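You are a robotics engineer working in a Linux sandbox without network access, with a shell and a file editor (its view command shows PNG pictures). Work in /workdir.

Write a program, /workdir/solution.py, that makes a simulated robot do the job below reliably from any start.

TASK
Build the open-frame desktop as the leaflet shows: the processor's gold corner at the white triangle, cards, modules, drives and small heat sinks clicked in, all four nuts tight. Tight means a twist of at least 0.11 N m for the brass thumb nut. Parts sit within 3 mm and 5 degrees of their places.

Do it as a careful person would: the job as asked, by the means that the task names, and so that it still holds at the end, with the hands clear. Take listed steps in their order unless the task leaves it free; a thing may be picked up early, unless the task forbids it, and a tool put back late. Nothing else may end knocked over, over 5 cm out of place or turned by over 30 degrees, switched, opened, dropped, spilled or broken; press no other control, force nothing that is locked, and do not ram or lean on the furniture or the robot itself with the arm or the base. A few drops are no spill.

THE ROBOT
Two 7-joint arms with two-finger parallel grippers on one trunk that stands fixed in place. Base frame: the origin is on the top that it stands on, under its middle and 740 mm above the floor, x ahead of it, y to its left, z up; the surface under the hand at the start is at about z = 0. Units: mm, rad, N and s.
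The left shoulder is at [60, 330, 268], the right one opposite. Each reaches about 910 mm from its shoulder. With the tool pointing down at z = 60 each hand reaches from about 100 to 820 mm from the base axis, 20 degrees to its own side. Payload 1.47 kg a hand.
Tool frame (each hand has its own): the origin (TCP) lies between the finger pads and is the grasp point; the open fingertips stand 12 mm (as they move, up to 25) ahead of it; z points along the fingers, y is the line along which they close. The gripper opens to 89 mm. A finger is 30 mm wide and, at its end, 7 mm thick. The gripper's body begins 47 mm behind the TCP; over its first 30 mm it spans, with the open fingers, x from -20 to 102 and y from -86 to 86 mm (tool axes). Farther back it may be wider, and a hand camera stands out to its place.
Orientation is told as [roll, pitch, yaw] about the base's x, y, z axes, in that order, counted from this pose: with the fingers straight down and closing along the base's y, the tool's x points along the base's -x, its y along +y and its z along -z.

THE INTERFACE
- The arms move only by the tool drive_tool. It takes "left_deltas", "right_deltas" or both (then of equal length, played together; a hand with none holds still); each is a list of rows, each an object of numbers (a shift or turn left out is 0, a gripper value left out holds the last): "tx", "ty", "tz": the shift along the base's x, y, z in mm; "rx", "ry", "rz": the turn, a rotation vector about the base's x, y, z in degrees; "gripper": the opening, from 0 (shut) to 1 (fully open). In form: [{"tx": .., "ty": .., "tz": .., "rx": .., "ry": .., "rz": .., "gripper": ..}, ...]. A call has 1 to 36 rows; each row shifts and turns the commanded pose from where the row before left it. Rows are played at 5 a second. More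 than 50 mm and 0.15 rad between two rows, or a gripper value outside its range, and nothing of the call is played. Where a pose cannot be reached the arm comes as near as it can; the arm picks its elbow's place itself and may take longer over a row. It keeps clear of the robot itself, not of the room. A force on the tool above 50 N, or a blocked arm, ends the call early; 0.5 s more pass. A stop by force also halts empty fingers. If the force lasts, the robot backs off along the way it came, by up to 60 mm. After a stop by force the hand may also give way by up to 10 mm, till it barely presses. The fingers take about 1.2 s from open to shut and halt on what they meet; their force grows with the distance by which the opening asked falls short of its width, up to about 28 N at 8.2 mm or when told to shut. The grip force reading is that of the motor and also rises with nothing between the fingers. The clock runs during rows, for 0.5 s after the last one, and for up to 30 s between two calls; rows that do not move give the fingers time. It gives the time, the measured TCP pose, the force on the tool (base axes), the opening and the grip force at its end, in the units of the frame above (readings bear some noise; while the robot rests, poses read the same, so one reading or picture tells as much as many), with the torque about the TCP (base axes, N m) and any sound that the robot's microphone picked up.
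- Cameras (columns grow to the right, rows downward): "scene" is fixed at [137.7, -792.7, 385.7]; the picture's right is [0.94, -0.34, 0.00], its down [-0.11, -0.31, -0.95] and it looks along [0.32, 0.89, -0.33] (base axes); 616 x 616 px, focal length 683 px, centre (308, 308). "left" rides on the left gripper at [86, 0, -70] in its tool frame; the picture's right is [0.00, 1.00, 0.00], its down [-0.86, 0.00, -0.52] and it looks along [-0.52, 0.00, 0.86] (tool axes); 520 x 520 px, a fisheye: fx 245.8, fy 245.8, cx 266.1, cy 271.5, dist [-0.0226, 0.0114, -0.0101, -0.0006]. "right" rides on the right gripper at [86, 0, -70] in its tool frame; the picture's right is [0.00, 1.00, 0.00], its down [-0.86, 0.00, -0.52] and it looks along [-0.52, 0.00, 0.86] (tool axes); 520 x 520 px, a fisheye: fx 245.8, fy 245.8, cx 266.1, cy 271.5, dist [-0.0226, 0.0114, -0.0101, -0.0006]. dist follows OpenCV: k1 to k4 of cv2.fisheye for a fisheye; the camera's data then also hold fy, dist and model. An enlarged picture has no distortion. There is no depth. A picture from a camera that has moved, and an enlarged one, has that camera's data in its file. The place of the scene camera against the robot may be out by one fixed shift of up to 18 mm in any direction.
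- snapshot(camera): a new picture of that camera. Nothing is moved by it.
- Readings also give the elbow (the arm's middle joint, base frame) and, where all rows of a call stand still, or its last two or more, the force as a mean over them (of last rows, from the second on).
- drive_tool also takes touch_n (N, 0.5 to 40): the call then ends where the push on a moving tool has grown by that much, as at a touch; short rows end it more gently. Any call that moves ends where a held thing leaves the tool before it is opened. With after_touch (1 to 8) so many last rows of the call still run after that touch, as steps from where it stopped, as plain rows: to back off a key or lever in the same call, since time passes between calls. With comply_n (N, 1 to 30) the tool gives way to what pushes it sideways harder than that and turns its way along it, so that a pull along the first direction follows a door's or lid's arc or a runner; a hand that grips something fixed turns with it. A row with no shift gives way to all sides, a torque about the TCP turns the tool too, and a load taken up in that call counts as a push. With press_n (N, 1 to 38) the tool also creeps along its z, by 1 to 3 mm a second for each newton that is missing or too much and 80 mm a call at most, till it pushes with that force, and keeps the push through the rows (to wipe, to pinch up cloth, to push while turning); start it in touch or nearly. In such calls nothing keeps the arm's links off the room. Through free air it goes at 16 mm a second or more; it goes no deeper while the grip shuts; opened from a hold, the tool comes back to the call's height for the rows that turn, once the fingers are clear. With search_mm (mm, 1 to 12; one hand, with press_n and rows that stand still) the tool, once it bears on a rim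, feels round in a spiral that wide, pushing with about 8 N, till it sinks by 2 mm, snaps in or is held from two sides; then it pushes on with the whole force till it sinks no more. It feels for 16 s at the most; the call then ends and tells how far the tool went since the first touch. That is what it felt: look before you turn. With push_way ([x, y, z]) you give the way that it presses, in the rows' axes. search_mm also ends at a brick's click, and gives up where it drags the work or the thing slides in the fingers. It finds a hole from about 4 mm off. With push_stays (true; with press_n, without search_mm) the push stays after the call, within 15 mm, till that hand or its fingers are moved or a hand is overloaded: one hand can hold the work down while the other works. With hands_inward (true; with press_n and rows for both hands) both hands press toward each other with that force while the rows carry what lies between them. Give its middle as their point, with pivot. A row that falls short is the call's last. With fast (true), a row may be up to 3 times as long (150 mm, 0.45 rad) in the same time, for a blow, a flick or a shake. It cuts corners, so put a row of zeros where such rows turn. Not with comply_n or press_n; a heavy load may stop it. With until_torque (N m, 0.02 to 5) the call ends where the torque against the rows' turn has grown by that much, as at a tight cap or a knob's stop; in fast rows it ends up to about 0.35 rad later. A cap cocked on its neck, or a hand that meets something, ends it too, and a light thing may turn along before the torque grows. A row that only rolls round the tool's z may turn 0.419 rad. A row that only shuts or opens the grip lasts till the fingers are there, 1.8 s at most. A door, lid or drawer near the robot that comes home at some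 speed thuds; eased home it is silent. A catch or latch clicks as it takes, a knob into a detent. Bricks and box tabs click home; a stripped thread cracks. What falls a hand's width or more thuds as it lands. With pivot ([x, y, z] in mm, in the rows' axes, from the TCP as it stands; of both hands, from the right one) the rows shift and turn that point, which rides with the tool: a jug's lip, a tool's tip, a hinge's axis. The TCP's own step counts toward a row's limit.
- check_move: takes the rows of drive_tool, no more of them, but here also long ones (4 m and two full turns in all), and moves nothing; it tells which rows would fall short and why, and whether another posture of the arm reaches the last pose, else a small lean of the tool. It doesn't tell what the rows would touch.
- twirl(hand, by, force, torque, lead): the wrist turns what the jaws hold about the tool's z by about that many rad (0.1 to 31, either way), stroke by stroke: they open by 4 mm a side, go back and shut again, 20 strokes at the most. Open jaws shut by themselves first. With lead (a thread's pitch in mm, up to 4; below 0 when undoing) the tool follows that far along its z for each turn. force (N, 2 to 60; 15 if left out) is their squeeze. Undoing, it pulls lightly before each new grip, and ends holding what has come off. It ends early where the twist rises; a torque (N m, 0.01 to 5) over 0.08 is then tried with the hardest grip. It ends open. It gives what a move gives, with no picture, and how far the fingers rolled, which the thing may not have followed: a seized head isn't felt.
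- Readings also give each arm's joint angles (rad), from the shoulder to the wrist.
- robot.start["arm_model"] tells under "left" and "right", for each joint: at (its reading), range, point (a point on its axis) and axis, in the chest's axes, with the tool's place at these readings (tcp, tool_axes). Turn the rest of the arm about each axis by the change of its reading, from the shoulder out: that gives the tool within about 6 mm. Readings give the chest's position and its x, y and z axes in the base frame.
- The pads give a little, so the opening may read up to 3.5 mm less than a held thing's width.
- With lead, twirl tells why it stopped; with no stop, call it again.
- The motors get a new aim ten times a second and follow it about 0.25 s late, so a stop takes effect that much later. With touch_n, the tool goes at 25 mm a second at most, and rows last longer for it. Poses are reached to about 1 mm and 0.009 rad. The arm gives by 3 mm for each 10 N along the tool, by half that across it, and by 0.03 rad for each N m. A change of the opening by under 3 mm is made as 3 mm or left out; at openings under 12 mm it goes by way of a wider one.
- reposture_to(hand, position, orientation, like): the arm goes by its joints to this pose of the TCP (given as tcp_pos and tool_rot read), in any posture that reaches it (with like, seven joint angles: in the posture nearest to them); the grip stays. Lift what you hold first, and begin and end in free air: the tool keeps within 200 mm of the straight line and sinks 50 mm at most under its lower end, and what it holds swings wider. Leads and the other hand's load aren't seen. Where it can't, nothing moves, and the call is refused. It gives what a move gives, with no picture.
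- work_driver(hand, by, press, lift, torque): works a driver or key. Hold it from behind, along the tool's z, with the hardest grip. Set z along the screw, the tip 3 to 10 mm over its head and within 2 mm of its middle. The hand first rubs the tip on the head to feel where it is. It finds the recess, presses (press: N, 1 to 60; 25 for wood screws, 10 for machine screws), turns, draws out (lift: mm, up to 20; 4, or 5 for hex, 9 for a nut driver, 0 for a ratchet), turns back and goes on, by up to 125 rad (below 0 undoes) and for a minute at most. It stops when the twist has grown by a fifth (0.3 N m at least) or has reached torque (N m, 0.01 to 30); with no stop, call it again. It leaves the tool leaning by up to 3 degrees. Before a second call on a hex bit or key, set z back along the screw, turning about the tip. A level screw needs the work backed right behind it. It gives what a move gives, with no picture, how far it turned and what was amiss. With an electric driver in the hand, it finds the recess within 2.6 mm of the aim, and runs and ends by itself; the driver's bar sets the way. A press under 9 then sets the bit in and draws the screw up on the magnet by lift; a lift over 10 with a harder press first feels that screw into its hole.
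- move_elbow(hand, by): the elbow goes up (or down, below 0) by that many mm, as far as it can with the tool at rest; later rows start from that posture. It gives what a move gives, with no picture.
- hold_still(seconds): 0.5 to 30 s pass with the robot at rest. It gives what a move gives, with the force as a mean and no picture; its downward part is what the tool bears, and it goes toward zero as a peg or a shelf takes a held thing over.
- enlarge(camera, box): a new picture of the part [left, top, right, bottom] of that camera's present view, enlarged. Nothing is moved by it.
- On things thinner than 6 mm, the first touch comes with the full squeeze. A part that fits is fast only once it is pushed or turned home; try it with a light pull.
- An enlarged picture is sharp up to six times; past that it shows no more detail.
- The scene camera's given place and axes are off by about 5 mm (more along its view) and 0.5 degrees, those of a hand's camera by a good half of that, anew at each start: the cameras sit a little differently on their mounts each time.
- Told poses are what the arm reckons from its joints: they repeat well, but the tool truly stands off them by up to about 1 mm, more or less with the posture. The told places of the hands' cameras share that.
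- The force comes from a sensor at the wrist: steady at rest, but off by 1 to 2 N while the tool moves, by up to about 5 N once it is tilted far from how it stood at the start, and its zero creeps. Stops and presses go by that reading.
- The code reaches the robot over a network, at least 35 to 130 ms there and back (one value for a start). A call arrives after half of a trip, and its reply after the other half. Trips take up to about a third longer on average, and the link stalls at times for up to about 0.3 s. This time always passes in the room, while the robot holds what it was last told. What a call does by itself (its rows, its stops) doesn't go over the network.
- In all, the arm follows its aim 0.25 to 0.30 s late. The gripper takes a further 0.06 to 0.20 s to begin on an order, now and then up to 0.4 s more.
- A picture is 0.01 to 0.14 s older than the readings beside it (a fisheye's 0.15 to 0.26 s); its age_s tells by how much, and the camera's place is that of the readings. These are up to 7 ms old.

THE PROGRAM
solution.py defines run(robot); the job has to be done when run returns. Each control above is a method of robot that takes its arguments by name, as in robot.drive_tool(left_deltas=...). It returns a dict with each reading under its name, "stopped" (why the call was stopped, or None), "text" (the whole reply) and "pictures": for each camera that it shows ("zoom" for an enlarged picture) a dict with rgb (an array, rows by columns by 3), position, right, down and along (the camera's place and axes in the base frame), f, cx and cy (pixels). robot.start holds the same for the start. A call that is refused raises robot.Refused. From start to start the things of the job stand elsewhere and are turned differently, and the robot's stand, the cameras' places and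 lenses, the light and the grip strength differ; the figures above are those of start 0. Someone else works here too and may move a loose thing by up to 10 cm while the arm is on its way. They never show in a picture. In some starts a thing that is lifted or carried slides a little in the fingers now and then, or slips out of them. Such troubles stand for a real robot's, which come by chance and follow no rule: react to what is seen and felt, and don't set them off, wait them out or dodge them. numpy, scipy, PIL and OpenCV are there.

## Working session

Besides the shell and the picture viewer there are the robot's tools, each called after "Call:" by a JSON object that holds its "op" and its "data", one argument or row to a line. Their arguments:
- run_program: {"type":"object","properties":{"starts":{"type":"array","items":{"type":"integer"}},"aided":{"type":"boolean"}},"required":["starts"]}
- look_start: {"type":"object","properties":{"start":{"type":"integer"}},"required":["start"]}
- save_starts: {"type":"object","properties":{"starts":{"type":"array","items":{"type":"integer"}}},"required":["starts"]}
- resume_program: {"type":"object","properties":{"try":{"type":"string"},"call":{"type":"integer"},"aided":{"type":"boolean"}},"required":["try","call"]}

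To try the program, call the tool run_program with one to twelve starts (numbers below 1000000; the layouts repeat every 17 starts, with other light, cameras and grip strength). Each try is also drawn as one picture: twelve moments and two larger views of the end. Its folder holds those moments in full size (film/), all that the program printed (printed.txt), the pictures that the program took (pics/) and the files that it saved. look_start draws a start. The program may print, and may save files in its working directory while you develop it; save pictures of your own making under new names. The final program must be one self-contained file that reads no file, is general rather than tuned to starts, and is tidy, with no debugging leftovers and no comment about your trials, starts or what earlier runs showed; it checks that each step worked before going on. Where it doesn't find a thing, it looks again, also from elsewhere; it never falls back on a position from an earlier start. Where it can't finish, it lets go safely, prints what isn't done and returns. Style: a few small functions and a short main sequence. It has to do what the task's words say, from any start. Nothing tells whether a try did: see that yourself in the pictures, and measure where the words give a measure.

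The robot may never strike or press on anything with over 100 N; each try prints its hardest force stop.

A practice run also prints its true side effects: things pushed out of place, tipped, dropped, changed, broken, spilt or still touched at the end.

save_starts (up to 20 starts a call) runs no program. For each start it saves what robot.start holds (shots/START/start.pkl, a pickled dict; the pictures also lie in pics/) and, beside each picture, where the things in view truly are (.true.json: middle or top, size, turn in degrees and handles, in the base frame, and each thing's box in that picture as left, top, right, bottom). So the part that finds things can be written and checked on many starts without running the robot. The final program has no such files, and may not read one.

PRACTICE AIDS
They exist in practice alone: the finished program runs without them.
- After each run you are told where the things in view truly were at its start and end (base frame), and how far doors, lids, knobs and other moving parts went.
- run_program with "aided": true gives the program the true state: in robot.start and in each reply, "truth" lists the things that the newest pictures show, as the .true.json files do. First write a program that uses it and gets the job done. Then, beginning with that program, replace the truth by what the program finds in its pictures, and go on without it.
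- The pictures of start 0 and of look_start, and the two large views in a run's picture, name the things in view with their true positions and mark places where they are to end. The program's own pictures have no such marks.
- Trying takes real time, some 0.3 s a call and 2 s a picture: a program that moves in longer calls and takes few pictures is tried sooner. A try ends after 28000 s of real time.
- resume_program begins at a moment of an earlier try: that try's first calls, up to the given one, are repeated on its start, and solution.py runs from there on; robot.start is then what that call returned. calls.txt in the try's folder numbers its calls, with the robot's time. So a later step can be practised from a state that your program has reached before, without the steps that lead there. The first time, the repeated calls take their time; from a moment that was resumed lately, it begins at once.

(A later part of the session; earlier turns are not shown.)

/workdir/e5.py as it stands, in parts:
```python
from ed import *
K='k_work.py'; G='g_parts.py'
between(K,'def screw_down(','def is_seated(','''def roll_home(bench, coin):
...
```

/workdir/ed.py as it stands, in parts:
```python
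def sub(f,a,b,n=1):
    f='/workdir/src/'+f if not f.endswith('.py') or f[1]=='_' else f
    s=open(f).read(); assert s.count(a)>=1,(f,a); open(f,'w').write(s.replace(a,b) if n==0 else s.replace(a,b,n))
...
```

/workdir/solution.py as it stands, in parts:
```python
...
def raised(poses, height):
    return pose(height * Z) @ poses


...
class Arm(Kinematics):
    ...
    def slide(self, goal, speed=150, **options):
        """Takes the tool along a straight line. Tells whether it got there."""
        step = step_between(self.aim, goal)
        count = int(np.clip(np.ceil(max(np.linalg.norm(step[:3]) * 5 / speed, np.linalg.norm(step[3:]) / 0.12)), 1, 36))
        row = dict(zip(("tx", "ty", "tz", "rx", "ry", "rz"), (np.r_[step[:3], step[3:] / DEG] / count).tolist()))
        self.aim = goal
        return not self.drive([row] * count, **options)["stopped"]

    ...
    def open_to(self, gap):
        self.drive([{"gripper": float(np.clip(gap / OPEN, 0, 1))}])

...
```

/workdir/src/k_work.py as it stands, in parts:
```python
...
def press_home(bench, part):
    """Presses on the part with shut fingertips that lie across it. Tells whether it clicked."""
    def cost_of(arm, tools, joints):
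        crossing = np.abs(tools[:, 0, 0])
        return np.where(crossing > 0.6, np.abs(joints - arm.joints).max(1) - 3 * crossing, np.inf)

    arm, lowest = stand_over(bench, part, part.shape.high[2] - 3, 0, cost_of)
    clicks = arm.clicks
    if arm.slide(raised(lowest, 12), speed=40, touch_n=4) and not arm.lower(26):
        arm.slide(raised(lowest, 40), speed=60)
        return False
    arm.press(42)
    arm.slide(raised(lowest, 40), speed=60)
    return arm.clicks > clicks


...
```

```bash
cd /workdir; cat src/g_parts.py src/i_find.py
```

```text
class Thing:
    """Something on the table. It may rest on, or be held by, a base that it moves with."""

    def __init__(self, name, solids, body=None):
        self.name, self.shape, self.body = name, Shape(solids), bounds(solids) if body is None else body
        self.base = self.local = self.first_place = None
        self.strayed = False  # it may have tumbled

    def put(self, place, base=None):
        self.base, self.local = base, place if base is None else inv(base.place) @ place

    @property
    def place(self):
        return self.local if self.base is None else self.base.place @ self.local

    @property
    def sight(self):
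        return self.shape, self.place

    @property
    def middle(self):
        return placed(self.place, self.shape.middle)

    def outline(self, margin=0.0):
        """The corners of a box round the thing."""
        return placed(self.place, np.array(list(itertools.product(*zip(self.shape.low - margin, self.shape.high + margin)))))


UPRIGHT = np.eye(4)
ON_EITHER_FACE = [pose(turn=side * np.pi / 2 * Y) for side in (1, -1)]
ON_A_FACE = ON_EITHER_FACE[:1]
ON_ITS_SIDE = [pose(turn=np.pi / 2 * X)]
TUMBLED = [UPRIGHT] + ON_EITHER_FACE + [pose(turn=quarters * np.pi / 2 * X) for quarters in (1, 2, 3)]
SLACK = 4.0  # how far each open finger stands off what it is to grip


@dataclass
class Grips:
    """Ways to hold a part: the tool's poses in the part's axes, the widths between the fingers, and how poor each is."""
    tools: np.ndarray
    widths: np.ndarray
    costs: np.ndarray

    def __getitem__(self, which):
        return Grips(self.tools[which], self.widths[which], self.costs[which])

    def clearance(self, place, scene, slack=SLACK, spare=0.0):
        gaps = np.zeros(len(self.widths))
        for width in np.unique(self.widths):
            same = self.widths == width
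            gaps[same] = hand_boxes(width + 2 * spare, slack).at(place @ self.tools[same]).clearance(scene, 5)
        return gaps


def grips_on(pinch, middle):
    """The tool's pose, the width and the cost of many grips on two opposite faces."""
    axis, low, high = pinch[0], np.array(pinch[1::2]), np.array(pinch[2::2])
    (closing, u, v), size, centre = np.roll(np.eye(3), -axis, 0), high - low, (low + high) / 2
    shares, overhang = np.linspace(-0.5, 0.5, 21), max(0, abs(centre - middle)[axis] - 40)
    face = (shares[:, None, None] * u + shares[:, None] * v).reshape(-1, 3) * size
    for angle, offset in itertools.product(np.arange(0, 360, 15) * DEG, np.arange(-7, 8) * (8 if size @ (u + v) > 45 else 4)):
        z = np.cos(angle) * u + np.sin(angle) * v
        x = np.cross(closing, z)
        under = face[np.abs(face @ x - offset) < 15]
        for depth in (3, 6, 8, 11, 15, 22, 30) if len(under) > 40 else ():
            tip = (under @ z).min() + depth
            touched = under[under @ z < tip]
            spread = np.sqrt(touched.var(0).sum()) + 0.1
            lever = np.linalg.norm(np.cross(centre + touched.mean(0) - middle, closing))
            cost = (8 + lever) / (6 * spread) + 2 / depth + abs(touched.mean(0) @ x - offset) / 15
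            if cost < 3.6:
                for side in (1, -1):
                    origin = centre + offset * x + (tip - fingertip(size[axis])) * z
                    yield pose_of_axes(origin, side * x, side * closing, z), size[axis], cost + overhang / 8


class Part(Thing):
    """A thing to be built in.

    seat is its place on the frame, where it fits in so many turns about the upright and goes in by depth.
    pinches are boxes whose opposite faces the fingers may grip: the axis across them, then x0, x1, y0, y1, z0, z1.
    It may be lying in those rests, or be at home: on that rack, at that place.
    """
    spins = np.eye(4)[None]  # the turns of a round part about its axis

    def __init__(self, name, solids, seat, turns, depth, pinches, lying=(), home=None, clicks=True):
        super().__init__(name, solids)
        self.seat, self.equals = pose(seat), (self.spins[:, None] @ turns_about(Z, turns)).reshape(-1, 4, 4)
        self.depth, self.pinches, self.lying, self.home, self.clicks = depth, pinches, list(lying), home, clicks
        self.stretch = 0.003 + 0.5 / self.shape.radius
        self.done, self.mishaps = False, collections.Counter()
        self.tried = []  # where it has been reached for in vain

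    def put(self, place, base=None):
        super().put(place, base)
        if base is None and self.home and self.is_near(self.holder, 4, 0.1):
            super().put(place, self.home[0])

    def is_near(self, place, shift, turn):
        """Tells whether the part is within a shift and a turn of a place."""
        step = step_between(place @ pose(self.shape.middle), self.place @ pose(self.shape.middle))
        return np.linalg.norm(step[:3]) < shift and np.linalg.norm(step[3:]) < turn

    def shun(self, arm, grip):
        """Makes a grip that did not work, those like it and the arm that tried it less welcome."""
        self.grips.costs += np.abs(self.grips.tools - grip.tools[0])[:, :3, :3].max((1, 2)) < 0.3
        self.mishaps[arm] += 1

    def hidden_by(self, arm):
        """Tells whether too little of the part shows between the fingers to measure it there."""
        return False

    @property
    def seats(self):
        return self.seat @ self.equals

    @property
    def entered(self):
        """The height above its seat under which the part is surely past the rim."""
        return max(1.5, self.depth / 3)

    @property
    def holder(self):
        return self.home[0].place @ pose(self.home[1])

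    @cached_property
    def rests(self):
        """The different ways up in which the part may come to lie."""
        rests = []
        for rest in TUMBLED:
            if all((turned(self.equals, rest[2, :3]) @ known[2, :3]).max() < 0.99 for known in rests):
                rests.append(rest)
        return rests

    @cached_property
    def lookalikes(self):
        """The turns about its middle after which the part fills the same room, but is not the same."""
        size, middle, turns = self.shape.high - self.shape.low, self.shape.middle, [np.eye(4)]
        for turn in pose(turn=Rotation.create_group("O").as_rotvec()):
            same = any(np.allclose(turn[:3, :3], (known @ equal)[:3, :3], atol=0.01) for known in turns for equal in self.equals)
            if np.allclose(np.abs(turned(turn, size)), size, atol=1) and not same:
                turns.append(turn)
        return [pose(middle) @ turn @ pose(-middle) for turn in turns[1:]]

    @cached_property
    def grips(self):
        found = []
        for pinch in self.pinches:
            grips = Grips(*map(np.array, zip(*grips_on(pinch, self.shape.skin[0].mean(0)))))
            grips = grips[grips.clearance(np.eye(4), self.body, spare=0.6) > 0.2]
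            is_round = self.spins[-1, pinch[0], pinch[0]] < 0.99
            found += [(spin @ grips.tools, grips.widths, grips.costs) for spin in self.spins[:6 if is_round else 1]]
        return Grips(*map(np.concatenate, zip(*found)))

    def marked(self, place, view):
        """The place, turned so that the part's mark lies on the one in the view."""
        return place


class Processor(Part):
    def marked(self, place, view):
        places = place @ turns_about(Z, 4)
        spots = view.pixels(placed(places, ring((-9.8, -9.8, 5), 1.8)))
        gold = likeness(view.colours(spots), list(COLOURS).index("gold")).mean(1) * (placed(inv(place), view.camera[:3, 3])[2] > 20)
        return places[np.argmax(gold + [0.1, 0, 0, 0])]


class Nut(Part):
    entered, spins, width, pitch, stroke = 7.5, turns_about(Z, 12), 17.6, 0.7, 150 * DEG
    turned = 0.0  # how far it has gone onto its stud


class Coin(Part):
    """It clicks in only with its own top up, which no picture tells. In its holder it has rolled against the slot's end."""
    spins = pose(10 * Z) @ turns_about(X, 12) @ pose(-10 * Z)

    def put(self, place, base=None):
        shift = placed(inv(self.holder) @ place, self.shape.middle) - self.shape.middle
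        super().put(self.holder @ pose(shift) if base is None and np.linalg.norm(shift) < 4 else place, base)

    def hidden_by(self, arm):
        return arm.gap < 10

    @property
    def seats(self):
        return super().seats[:None if self.strayed else 2]

    @property
    def holder(self):
        return super().holder @ pose(10 * Z, 6 * DEG * X) @ pose(-10 * Z)


class Rack(Thing):
    """A rack, which is known by the coloured parts that stand in it."""

    def __init__(self, name, solids, stock):
        super().__init__(name, solids)
        stock = [solid for solids, holder in stock for solid in moved(solids, pose(holder))]
        self.stock, self.stocked = Shape(stock), Shape(solids + stock)


def slot(name, height=BOARD + 4):
    return (*SLOTS[name][1:3], height)


def across(axes, x, y, z0, z1):
    return [("xyz".index(axis), -x, x, -y, y, z0, z1) for axis in axes]


BRACKET_PINCHES = [(2, -2.7, 15.2, 76, 83, 10, 72), (1, -2.7, 15.2, 82, 83, 62, 72)]


def leaflet_steps(parts_rack, card_rack):
    """The parts, step by step as the leaflet has them."""
    return [
        [Processor("processor", PROCESSOR, (*SOCKET, BOARD + 5), 1, 4,
                   across("xy", 15.3, 15.3, 1.6, 4.9) + across("xy", 18.75, 18.75, 0, 1.6) + across("z", 15.3, 15.3, 0, 4.9),
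                   home=(parts_rack, (0, 0, 18)), clicks=False)],
        [Part("chipset heat sink", CHIPSET_SINK, slot("chipset", BOARD + 2), 4, 3, across("xyz", 17, 17, 0, 14)),
         Part("regulator heat sink", REGULATOR_SINK, slot("regulator", BOARD + 2), 2, 3, across("xyz", 28, 8, 0, 22), ON_ITS_SIDE)],
        [Part("processor cooler", COOLER, (*SOCKET, BOARD + 10), 2, 50, across("xyz", 30, 30, 0, 26), clicks=False)],
        [Part("cooler fan", FAN, (*SOCKET, BOARD + 36), 4, 24, across("xyz", 30, 30, 0, 15), clicks=False)],
        [Nut("thumb nut", NUT, (*(SOCKET + stud), BOARD + 51), 1, 9, across("x", 8.8, 8.8, 3, 11) + across("z", 7, 7, 0, 11),
             clicks=False) for stud in STUDS],
        [Part("memory stick", MEMORY, slot(name), 2, 3, [(0, -3.3, 3.3, -66, 66, 8, 36), (2, -0.7, 0.7, -66, 66, 0, 36)],
              ON_A_FACE, (card_rack, holder)) for name, holder in MEMORY_HOLDERS.items()],
        [Part("power module", POWER, slot("power"), 2, 6,
              [(0, -6.5, 6.5, -22, 22, 16, 39.5), (1, -0.8, 0.8, -26, 26, 12, 42), (1, -5, 5, -25.5, 25.5, 0, 12),
               (2, -5, 5, -26, 26, 0, 42)], ON_A_FACE, (parts_rack, (55, 70, 8))),
         Part("flash module", FLASH, slot("flash"), 2, 3.5, across("xy", 3.1, 11.4, 8, 44) + across("z", 3.1, 10, 0, 44), ON_A_FACE, (parts_rack, (10, 75, 8))),
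         Coin("coin cell", COIN, slot("coin"), 2, 6, across("x", 1.6, 7, 3, 17) + across("y", 1.6, 10, 7, 13),
              ON_A_FACE, (parts_rack, (-35, 74, 8)))],
        [Part("network card", NETWORK, slot("network"), 1, 6,
              [(0, -0.8, 0.8, -30, 60, 10, 62), (0, -0.8, 9.8, 0, 24, 24, 48), (1, 0.8, 9.8, 0, 24, 24, 48),
               (2, 0.8, 9.8, 0, 24, 24, 48), (2, -0.8, 0.8, 20, 80, 10, 62), (2, -0.8, 0.8, -15, 15, 0, 62),
               (1, -0.8, 0.8, -17, 17, 0, 10), (2, 0.8, 14, 60.5, 82, 18, 56), (1, 0.8, 14, 60.5, 83, 18, 56),
               *BRACKET_PINCHES], ON_EITHER_FACE, (card_rack, (-101.3, -11.2, 8))),
         Part("graphics card", GRAPHICS, slot("graphics"), 1, 6,
              [(0, -0.8, 14.6, -62, 70, 12, 60), (2, -0.8, 0.8, -40, 40, 0, 62), (2, 0.8, 14.6, -62, 70, 12.3, 60),
               (2, -0.8, 0.8, 44, 80, 10, 62), *BRACKET_PINCHES], ON_EITHER_FACE, (card_rack, (-54.3, -10, 8)))],
        [Part(colour + " disk drive", drive(colour), (*BAYS[colour], 18), 2, 20.5,
              [(1, -35, 35, -5.8, 5.8, 60, 106), (0, -34.8, 34.8, -5, 5, 20, 106)], ON_ITS_SIDE, (parts_rack, holder))
         for colour, holder in DRIVE_HOLDERS.items()]]
# ---------------------------------------------------------------- finding things

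WHOLE_TABLE = np.array([330, 110]), 600
SURE = 0.24  # the quality of a fit from which on a thing counts as seen


def sweep(bench):
    """Views of the whole table."""
    views = []
    for y, x in itertools.product(np.linspace(bench.left - 110, -330, 5), (130, 320, 510)):
        with contextlib.suppress(Trouble):
            views.append(bench.look(ring((x, y, 0), 175), 400))
    return views


def follow(bench, thing, views):
    """Takes note of where the frame or a rack now stands."""
    def fitted(guess, spread):
        return fit(thing.shape, guess, showing(views, thing.middle), np.array(spread), bench.sights(thing), finest=0.35)

    thing.put(refit(fitted, thing.place, [1.5, 1.5, 0.2, 0.002, 0.002, 0.008], [20, 20, 0.2, 0.002, 0.002, 0.12])[0])


def resweep(bench, part):
    """The first views of the whole table once more, marked with where the part may have come to."""
    views = []
    for old in bench.first_views:
        with contextlib.suppress(Trouble):
            view = bench.look_again(old)
            explained = view.covered([(other.shape, place) for other in bench.parts if other.done for place in (other.place, other.first_place)])
            view.novelty = np.maximum(view.changes_since(old) * (1 - 0.7 * explained), view.covered([(part.shape, part.first_place)]))
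            views.append(view)
    if not views:
        raise Trouble("the cameras cannot get over the table")
    for thing in (bench.frame, *bench.racks):
        follow(bench, thing, views)
    return views


def views_round(bench, thing, count):
    """Close views of a thing, each from another side."""
    views = []
    for _ in range(count):
        views.append(bench.look(thing.outline(14), max(260, 190 + thing.shape.radius), views))
    return views


def search(bench, thing, views, around, radius, marked=()):
    """The most likely place of a thing near around, and its quality."""
    if isinstance(thing, Rack):
        known, middle = bench.sights(thing, *bench.parts) + [bench.walls], thing.stock.middle
        return best_of(fit(thing.stocked, place @ pose(middle, turn * Z) @ pose(-middle), showing(views, placed(place, middle)),
                           np.array([3, 3, 0.3, 0.003, 0.003, 0.04]), known, finest=0.35) for turn in (0, np.pi)
                       for place, _ in Hunt(thing.stock, views, around, radius + 60, known).finds([UPRIGHT], floors=(8, 8))[:3])
    if not isinstance(thing, Part):
        known, spin = ([bench.frame.sight], 0.25) if thing is bench.leaflet else ([], np.pi)
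        return best_of(Hunt(thing.shape, views, around, radius, known).finds([UPRIGHT], spin=spin)[0] for _ in range(2))
    if thing.strayed:
        return search_strayed(bench, thing, views, around, radius, marked)
    return search_part(bench, thing, views, around, radius)


def search_part(bench, part, views, around, radius):
    """Tries the places where a part should be, and then the ways in which it may stand or lie near around."""
    solid, finds = bench.bodies(part, *bench.parts), []
    hunt = Hunt(part.shape, views, around, radius, bench.sights(part, *bench.racks) + [bench.walls], [rack.sight for rack in bench.racks],
                credit=lambda places: np.clip(1.8 + part.body.at(places).clearance(solid, 0) / 5, 0.2, 1))

    def tried(place, spread):
        return fit(part.shape, place, showing(views, placed(place, part.shape.middle)), np.array(spread), hunt.others)

    if part.local is not None and radius < 50:
        finds.append(tried(part.place, [2, 2, 1, 0.03, 0.03, 0.04]))
    if part.home and np.linalg.norm(part.holder[:2, 3] - around[:2]) < 1.5 * radius:
        finds.append(refit(tried, part.holder, [1.2, 1.2, 0.4, 0.005, 0.005, 0.01], [1.2, 1.2, 0.4, 0.08, 0.08, 0.02]))
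        if finds[-1][1] > SURE:
            return finds[-1]
    on_rack = part.home is not None
    finds.append(hunt.finds([UPRIGHT], [0.15 * on_rack], (0, 9 * on_rack), np.pi if on_rack else np.pi / len(part.seats))[0])
    finds += [hunt.finds([rest], [0.3 * on_rack], (0, 9 * on_rack))[0] for rest in part.lying]
    return best_of(finds)


def search_strayed(bench, part, views, around, radius, marked=()):
    """Looks for a part that has fallen, in any position and on top of anything, where the marked views allow it."""
    def credit(places):
        letdowns = sum(np.linalg.norm((placed(places, part.shape.middle) - tried)[..., :2], axis=-1) < 20 for tried in part.tried)
        fresh = np.clip(freshness(part.shape, places, marked) / 0.5, 0.15, 1) if marked else 1
        return fresh * 0.65 ** (letdowns * (radius > 50))

    def favoured(place, spread):
        place, quality = hunt.fitted(place, spread)
        return place, 1.15 * quality

    under = bench.sights(part)
    relief = relief_of(under, around, radius + 2 * part.shape.radius)
    hunt = Hunt(part.shape, views, around, radius, [bench.walls], under, relief, credit)
    finds = hunt.finds(part.rests, (0.3, 1.6), (-min(part.shape.radius / 3, 20), 6))
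    if part.local is not None:
        finds.append(hunt.fitted(part.place, [5, 5, 5, 0.1, 0.1, 0.1]))
    for place, height in [(raised(bench.frame.place @ part.seat, 2), 2)] + ([(part.holder, 0.4)] if part.home else []):
        if np.linalg.norm(placed(place, part.shape.middle)[:2] - around[:2]) < 1.5 * radius:
            finds.append(favoured(place, [1, 1, height, 0.02, 0.02, 0.01]))
    best = best_of(finds)[0]
    finds += [hunt.fitted(best @ turn, [2, 2, 2, 0.04, 0.04, 0.04]) for turn in part.lookalikes]
    return best_of(finds + [favoured(settled(part.shape, best_of(finds)[0], relief), [1.5, 1.5, 0.4, 0.015, 0.015, 0.04])])


def locate(bench, thing):
    """Finds a thing from close by: where it was last seen, else anywhere on the table, or where that has changed."""
    best = (thing.place, 0.0), []
    for attempt, where in enumerate(("changed", "changed", "anywhere") if thing.strayed else ("there", "there", "anywhere", "changed")):
        with contextlib.suppress(Trouble):
            marked = resweep(bench, thing) if where == "changed" and isinstance(thing, Part) else []
            thing.strayed |= bool(marked)
            if where != "there":
                thing.put(search(bench, thing, marked or sweep(bench), *WHOLE_TABLE, marked)[0])
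            views = views_round(bench, thing, 2 + thing.strayed)
            best = max(best, (search(bench, thing, views, thing.middle, 22, marked), views), key=lambda found: found[0][1])
        (place, quality), views = best
        if quality > SURE - 0.025 * attempt:
            thing.put(place)
            thing.first_place = thing.first_place if thing.strayed else place
            return views
    thing.put(place)
    raise Trouble(f"the {thing.name} was not found")


def calibrate(bench, arm):
    """Finds how the arm's camera sits on its mount, from views of the frame with the hand turned four ways."""
    frame = bench.frame
    middle = placed(frame.place, np.array([-45.0, 0, BOARD]))
    bearing = np.arctan2(*(middle - arm.foot)[1::-1])
    views = []
    for heading in (50, 135, 225, 310):
        with contextlib.suppress(Trouble):
            views.append(bench.look(ring(middle, 135), 280, heading=bearing + heading * DEG, arms=[arm]))
    if len(views) < 2:
        return 0.0
    place, quality = fit(frame.shape, frame.place, views, np.array([5, 5, 0.5, 0.002, 0.002, 0.02]),
                         mount_spread=np.array([3, 3, 3, 0.005, 0.005, 0.005]))
    if quality > 0.2:
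        frame.put(place)
    else:
        arm.mount[:] = np.eye(4)
    return quality


def find_parts(bench, views):
    """Finds the parts, big ones first. Doubtful ones are looked for again among the rest."""
    doubtful = {part: (None, -1) for part in sorted(bench.parts, key=lambda part: -part.shape.radius)}
    for needed in (0.32, 0.3, 0.25, -1):
        for part in list(doubtful):
            found = (search_strayed if needed < 0 else search_part)(bench, part, views, *WHOLE_TABLE)
            doubtful[part] = best_of([doubtful[part], found])
            if doubtful[part][1] > needed:
                part.first_place = doubtful.pop(part)[0]
                part.put(part.first_place)


def survey(bench):
    """Calibrates the cameras, and finds the walls and every thing."""
    views = [arm.first_view for arm in bench.arms]
    bench.frame.put(search(bench, bench.frame, views, np.array([330, 130]), 200)[0])
    for arm in bench.arms:
        if calibrate(bench, arm) < 0.2:
            locate(bench, bench.frame)
            calibrate(bench, arm)
    leaflet = search(bench, bench.leaflet, views, np.array([620, 100]), 200)
    bench.leaflet.put(leaflet[0])
    bench.unknown = bench.unknown[[0, 2]]
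    bench.first_views = sweep(bench)
    views = list(bench.first_views)
    bench.leaflet.put(best_of([leaflet, search(bench, bench.leaflet, views, bench.leaflet.middle, 120)])[0])
    bench.set_walls(table_edge(views, 0, bench.leaflet.place[0, 3] + 120), table_edge(views, 1, bench.left - 40) + 6)
    for rack in bench.racks:
        rack.put(search(bench, rack, views, *WHOLE_TABLE)[0])
        views += locate(bench, rack)
    find_parts(bench, views)
    bench.unknown = Boxes.of([(195, 400, -40, 200, 0, 60)]).at(bench.racks[0].place)
```

```bash
cd /workdir; python3 - <<'E'
from ed import *
sub('k_work.py','''    clicks = arm.clicks
    for _ in range(22):
        if arm.clicks > clicks or not arm.slide(before, speed=25, touch_n=5):
            break
        arm.open_to(0)
        if not 2 < arm.gap < 5:
            break
''','''    clicks = arm.clicks
    arm.slide(raised(before, 15), speed=40)
    for _ in range(22):
        arm.slide(before, speed=20, touch_n=6)
        arm.open_to(0)
        if arm.clicks > clicks or not 2 < arm.gap < 5:
            break
''')
E
cat exp.py; cat build.py; cat devlog.py; cat lg.py; python3 build.py exp.py; wc -l solution.py
```

```text
import sys; sys.path.insert(0,'/workdir')
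import devlog
_run=run
def run(robot):
    devlog.install(globals()); devlog.install_work(globals())
    spy=devlog.Spy(robot); _run(spy); devlog.final(spy)
import glob,sys,re
def text(f):
    s=open(f).read()
    s=re.sub(r'^#[<>].*\n','',s,flags=re.M)
    return re.sub(r'\bP\((-?[\d.]+)\)',lambda m:'%g'%(round(float(m.group(1)),1)+0),s).strip('\n')
core='\n\n\n'.join(text(f) for f in sorted(glob.glob('/workdir/src/[a-z]_*.py')))+'\n'
open('/workdir/core.py','w').write(core)
if len(sys.argv)>1:
    open('/workdir/solution.py','w').write(core+''.join('\n\n'+open(f).read() for f in sys.argv[1:] if f!='final'))
"""logging wrappers used only while developing"""
import pickle,time,sys,os,functools,numpy as np,cv2
sys.path.insert(0,'/workdir')
LOG=open('dev.txt','w'); N=[0]; T0=time.time(); TRUTH={}; ROBOT=[None]; FITS=[]; JOINTS=False
def log(*a): print(*a,file=LOG,flush=True)
def r(x,n=1): return (np.round(np.asarray(x,float),n)+0).tolist()
CAP=[1e9]; DROP=[]; BENCH=[None]; PLAN={}; GL=[None]; DICE=np.random.default_rng()
class GiveUp(BaseException): pass
def callers():
    f=sys._getframe(); out=[]
    while f: out.append(f.f_code.co_name); f=f.f_back
    return out
def inject(spy,name,k):
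    arms=[a for a in BENCH[0].arms if a.held]
    if len(arms)!=1: return
    a=arms[0]; who=callers(); phase=DROP[0]; side=a.side
    if k.get('hand',side)!=side or a.other.side+'_deltas' in k or name=='enlarge': return
    if not (phase=='low' and 'pick' in who and 'touch_n' not in k and name=='drive_tool' or phase=='lift' and 'check_hold' in who or phase=='carry' and name=='reposture_to' or phase=='hover' and 'offer' in who and 'check_hold' in who): return
    DROP.clear(); G=GL[0]
    if phase=='carry':
        j=a.joints+DICE.uniform(.15,.9)*(np.array(k['like'])-a.joints); t=a.tool(j)
        try: spy.reposture_to(hand=side,position=t[:3,3].tolist(),orientation=G['Rotation'].from_matrix((t@G['inv'](G['TOOL_DOWN']))[:3,:3]).as_euler('xyz').tolist(),like=j.tolist())
        except spy.Refused: pass
    log('INJECT',phase,spy.last[side+'_tcp_pos'])
    spy.drive_tool(**{side+'_deltas':[{'gripper':min(1,(a.gap+14)/89)}]*2}); spy.drive_tool(**{side+'_deltas':[{'gripper':0}]})
class Spy:
    def __init__(s,robot): pickle.dump(robot.start,open('start.pkl','wb')); s._r=robot; s.start=robot.start; s.Refused=robot.Refused; s.last=None
    def __getattr__(s,name):
        f=getattr(s._r,name)
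        def g(**k):
            if N[0]>CAP[0]: CAP[0]=1e9; raise GiveUp()
            if DROP: inject(s,name,k)
            N[0]+=1
            try: rep=f(**k)
            except s.Refused as e: log(N[0],name,'REFUSED',e); raise
            for t in rep.get('truth') or []: TRUTH.setdefault(t['name'],[]).append((N[0],t))
            if name not in('enlarge','snapshot'):
                s.last=rep; opts={a:b for a,b in k.items() if not a.endswith('_deltas') and a not in('like','position','orientation')}
                side=k.get('hand') or ('left' if 'left_deltas' in k else 'right' if 'right_deltas' in k else None)
                rows=k.get(str(side)+'_deltas'); d=''
                if rows: d='%dx'%len(rows)+str({a:round(b*(1 if a=='gripper' else len(rows)),2) for a,b in rows[0].items() if abs(b)>.004 or a=='gripper'})
                extra={a:b for a,b in rep.items() if b and 'joints allow' not in a and not a.startswith(('left','right','chest','stopped in','hardest')) and a not in('text','pictures','time','truth','stops so far','head pan, tilt')}
                if 'stopped' in extra: extra['stopped']=extra['stopped'].split(':',1)[-1][:55]
                if side: log(' ',N[0],'t%.0f'%rep['time'],name[:5],side[0],d.replace("'",''),str(opts).replace("'",''),'->',r(rep[side+'_tcp_pos']),'F',r(rep[side+'_contact_force']),'g',rep[side+'_finger_gap'],extra or '',*(['J',r(rep[side+'_joint angles'],2),'E',r(rep[side+'_elbow'],0)] if name=='twirl' or 'blocked' in str(rep['stopped']) or JOINTS else []))
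                if name=='twirl' or 'search_mm' in k or (rep.get('heard') and rep['heard']!='snap'): log('     TEXT',' | '.join(l for l in rep['text'].split('\n') if not l.startswith(('left_','right_','chest','time')))[:600])
            return rep
        return g
def truths(name): return TRUTH.get(name,TRUTH.get('brass '+name,[]))[-12:]
def near(name,p):
    c=[t['centre'] for n,t in TRUTH.get(name,TRUTH.get('brass '+name,[]))[-12:]]
    return r(min((p-np.array(x) for x in c),key=np.linalg.norm)) if c else ''
def install(G):
    fit0=G['fit']; depth=[0]
    def wrap(name,show=None):
        f=G[name]
        @functools.wraps(f)
        def g(*a,**k):
            t0=time.time(); depth[0]+=1
            try: out=f(*a,**k)
            except G['Trouble'] as e: log(name,'TROUBLE',e); raise
            finally: depth[0]-=1
            if show: log(name,show(a,k,out),'(%.1fs)'%(time.time()-t0))
            return out
        G[name]=g
    wrap('search',lambda a,k,o:'%s r%d q%.2f at %s up %s err %s'%(a[1].name,a[4],o[1],r(G['placed'](o[0],a[1].shape.middle)),r(o[0][2,:3],2),near(a[1].name,G['placed'](o[0],a[1].shape.middle))))
    s0=G['search_strayed']
    def search_strayed(bench,part,views,around,radius,marked=()):
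        save_state(bench,'s%d'%N[0]); out=s0(bench,part,views,around,radius,marked)
        pickle.dump(dict(k=bench.parts.index(part),first=part.first_place,olds=[[o.station[2] is v.station[2] for o in bench.first_views].index(True) for v in marked],views=[pack(v) for v in views],around=around,radius=radius,out=out,truth=truths(part.name)),open('stray_%d.pkl'%N[0],'wb'))
        log('  truth',[(n,t['centre'],t['tilt']) for n,t in truths(part.name)[-(4 if 'nut' in part.name else 2 if 'memory' in part.name else 1):]]); return out
    G['search_strayed']=search_strayed; GL[0]=G
    wrap('calibrate',lambda a,k,o:'%s q%.2f %s'%(a[1].side,o,r(G['step_between'](np.eye(4),a[1].mount)*[1,1,1,1e3,1e3,1e3])))
    wrap('choose',lambda a,k,o:'%s %s %s'%(a[1].name,o[0].side,[(r(g.widths[0]),r(g.tools[0,:3,3],0),r(g.tools[0,:3,2],2),r(g.costs[0])) for g in o[1]]))
    for n in('locate','meeting','take','offer','lay_down'): wrap(n)
    wrap('roll_home',lambda a,k,o:'ROLLED %s'%o); wrap('press_home',lambda a,k,o:'PRESSED %s'%o); wrap('screw_down',lambda a,k,o:'SCREWED %s after %.1f'%(o,a[1].turned))
    f1=G['follow']
    def follow(bench,thing,views):
        p=thing.place; f1(bench,thing,views); log('follow',thing.name,r(G['step_between'](p,thing.place)*[1,1,1,57,57,57]))
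    G['follow']=follow
    m0=G['measure']
    def measure(thing,view,spread,wide,others,axes=np.eye(4),stretch=0.,rivals=()):
        shape,guess=thing.shape,thing.place; out=m0(thing,view,spread,wide,others,axes,stretch,rivals); who=sys._getframe(1).f_code.co_name
        c=G['pose'](shape.middle); d=G['step_between'](guess@c,out[0]@c); R=axes[:3,:3]; v=view
        log('  fit',who,'#%d'%N[0],'q%.2f'%out[1],'d',r(d[:3]@R,2),r(d[3:]@R*57.3),'f%d'%v.lens['f'],'err',near(thing.name,(out[0]@c)[:3,3]))
        os.makedirs('ov',exist_ok=True)
        im=(255*(v.rgb/255)**.7).astype(np.uint8); p=G['placed'](out[0],shape.edges[0]); p=p[v.sees(p,[(shape,out[0])]+list(others))]
        u=np.rint(v.pixels(p)).astype(int); im[u[:,1],u[:,0]]=im[u[:,1]+1,u[:,0]]=im[u[:,1],u[:,0]+1]=(255,0,255); cv2.imwrite('ov/%04d_%s.jpg'%(N[0],who),im[:,:,::-1])
        pickle.dump(dict(solids=shape.solids,guess=guess,out=out,spread=spread,axes=axes,others=[(s.solids,p) for s,p in others],views=[pack(v)]),open('ov/%04d_%s.pkl'%(N[0],who),'wb'))
        return out
    G['measure']=measure
def install_work(G):
    i0,h0,s0,f0=G['install'],G['height_above'],G['survey'],G['find_parts']
    def install(bench,part):
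        k=bench.parts.index(part); log('=====',k,part.name); save_state(bench,k); BENCH[0]=bench; CAP[0]=N[0]+600; DROP[:]=[PLAN[k]] if k in PLAN else []
        try: i0(bench,part)
        except GiveUp: log('GAVE UP')
        CAP[0]=1e9; DROP.clear()
        log('RESULT',part.done); failed=not part.done; part.done=True
        if failed:
            print('FAILED',part.name); part.local=part.place; part.base=None
            for a in bench.arms:
                if a.held: a.held=None; a.open_to(89)
    def height_above(bench,part,seat):
        d=G['step_between'](bench.frame.place@seat,part.place); log('HEIGHT',sys._getframe(1).f_code.co_name[:4],r(d[:3]@bench.frame.place[:3,:3],1)); return h0(bench,part,seat)
    def survey(bench): s0(bench); save_state(bench,'survey'); log('walls',bench.back,bench.left)
    def find_parts(bench,views): save_views(views,'views.pkl'); f0(bench,views)
    def say(*a):
        log('SAY',*a)
        if not PLAN: print(*a)
    G.update(install=install,height_above=height_above,survey=survey,find_parts=find_parts,print=say)
def save_state(b,tag):
    things=[b.frame,b.leaflet,*b.racks,*b.parts]; bases=things+list(b.arms)
    pickle.dump(dict(n=N[0],walls=(b.back,b.left),unknown=(b.unknown.poses,b.unknown.half,b.unknown.radius),arms=[(a.mount,a.tint,a.aim,a.first_view.lens) for a in b.arms],
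      things=[(t.name,t.local,bases.index(t.base) if t.base else None,(getattr(t,'done',False),getattr(t,'strayed',False))) for t in things]),open('state_%s.pkl'%tag,'wb')); log('STATE',tag,'call',N[0],'real %.0f'%(time.time()-T0))
def load_state(G,b,path):
    s=pickle.load(open(path,'rb')); things=[b.frame,b.leaflet,*b.racks,*b.parts]; bases=things+list(b.arms); N[0]=s['n']
    b.set_walls(*s['walls']); b.unknown=G['Boxes'](*s['unknown'])
    for a,(m,g,aim,_) in zip(b.arms,s['arms']): a.mount[:]=m; a.aim=aim
    for t,(n,l,k,done) in zip(things,s['things']): t.local=l; t.base=None if k is None else bases[k]; t.done,t.strayed=done
def resume(G,robot,run,tag):
    s=int(run.split('start')[1]); st=pickle.load(open(f'/workdir/shots/{s%17}/start.pkl','rb')) if not os.path.exists(f'/workdir/runs/{run}/start.pkl') else pickle.load(open(f'/workdir/runs/{run}/start.pkl','rb'))
    now=robot.start; robot.start=st; b=G['Bench'](robot); pickle.dump(st,open('start.pkl','wb'))
    rep=robot._r.hold_still(seconds=0.5) 
    for a in b.arms: a.read(rep)
    log('resumed',[r(a.joints,2) for a in b.arms])
    load_state(G,b,f'/workdir/runs/{run}/state_{tag}.pkl'); N[0]+=1
    return b
def pack(v): return dict(jpg=cv2.imencode('.png',v.rgb)[1],lens=v.lens,told=v.told,mount=v.mount.copy(),gains=v.gains,riders=[(s.solids,p) for s,p in v.riders])
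def save_views(views,name): pickle.dump([pack(v) for v in views],open(name,'wb'))
def final(spy):
    b=BENCH[0]; N0=N[0]
    if b is None or not TRUTH: return
    CAP[0]=1e9
    try: b.look(b.frame.outline(),420)
    except Exception: pass
    spy.snapshot(camera='scene'); out=[]; fy=truths('computer frame')[-1][1]['yaw']
    for name,L in TRUTH.items():
        for t in {tuple(t['centre']):t for n,t in L if n==L[-1][0]}.values():
            dy=(t['yaw']-fy+45)%90-45
            if np.linalg.norm(np.array(t['centre'])[:2]-b.frame.middle[:2])<200 and (t['tilt']>1 or abs(dy)>1.5): out.append('%s t%d y%d'%(name.split()[0][:6],t['tilt'],dy))
    print('ASKEW',*out); log('ASKEW',*out)
"""lg.py RUN [part indices] [-v] [-b]: compact view of dev.txt (-b: only parts with trouble)"""
import sys,re,glob
verbose='-v' in sys.argv; idx=[int(a) for a in sys.argv[2:] if a[0]!='-']
for f in sorted(glob.glob(f'/workdir/runs/{sys.argv[1]}{"" if "start" in sys.argv[1] else "*"}/dev.txt')):
  print('##',f.split('/')[-2])
  for t in open(f).read().split('=====')[1:]:
    L=t.splitlines(); out=[]; k=int(L[0].split()[0])
    if idx and k not in idx: continue
    if '-b' in sys.argv and 'SAY' not in t.replace('SAY The desk','') and 'RESULT True' in t and 'heard\': \'t' not in t: continue
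    if verbose:
        print('\n'.join(l[:200].replace(', ',',').replace("the force on the tool changed by as much as was asked;",'touch') for l in L if (not ' repos ' in l or 'stopped' in l or 'heard' in l) and ' hold_ ' not in l)); continue
    for l in L[1:]:
        w=l.split()
        if l.startswith('STATE'): out.append('@'+w[3]) if w[1][0]!='s' else None
        elif l.startswith('  fit'): out.append('%s%s:%.1f'%({'take':'T','check_hold':'h','check_frame':'f'}.get(w[1],'s'),w[3][2:],sum(x*x for x in eval(re.search(r'd (\[.*?\])',l).group(1)))**.5))
        elif l.startswith('search') and 'TROUBLE' not in l: out.append('S'+re.search(r'r(\d+) q(\S+)',l).group(1)+'q'+re.search(r' q\d(\S+)',l).group(1)+(lambda m:'e%.0f'%sum(x*x for x in eval(m.group(1)))**.5 if m else '')(re.search(r'err (\[.*?\])',l)))
        elif l.startswith('choose') and 'TROUBLE' not in l: m=re.search(r'(left|right) (\[.*\])',l); g=eval(m.group(2)); out.append(m.group(1)[0].upper()+str([x[0] for x in g]).replace(' ','')) if g[0][3] else None
        elif l.startswith('HEIGHT'): z='z%s'%eval(re.search(r'\[.*?\]',l).group(0))[2]; out.append(z) if z!=out[-1] else None
        elif l.startswith(('press_home','screw_down','roll_home')) and 'TROUBLE' not in l: out.append(w[1][0]+w[2][0])
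        elif l.startswith(('SAY','RESULT F')): out.append('{'+re.sub(r'the | of the fingers|'+L[0].split(None,1)[1],'',l.split(': ')[-1]).strip()[:40]+'}')
        elif 'heard' in l and 'TEXT' not in l: out.append('<'+re.search(r"'heard': '(.*?)'",l).group(1)+'>')
        elif l.startswith('INJECT'): out.append('**'+w[1]+'**')
        elif l.startswith('GAVE'): out.append('GAVEUP')
        elif 'pivot' in l: out.append('%')
        elif 'search_mm' in l: out.append('~')
        elif 'passed its limit' in l or 'left the' in l or 'REFUSED' in l or 'blocked' in l: out.append('!R' if 'REFUSED' in l else '!'+l.strip()[:12]+l[-50:])
    print(L[0].strip()[:9],*out)
2059 solution.py
```

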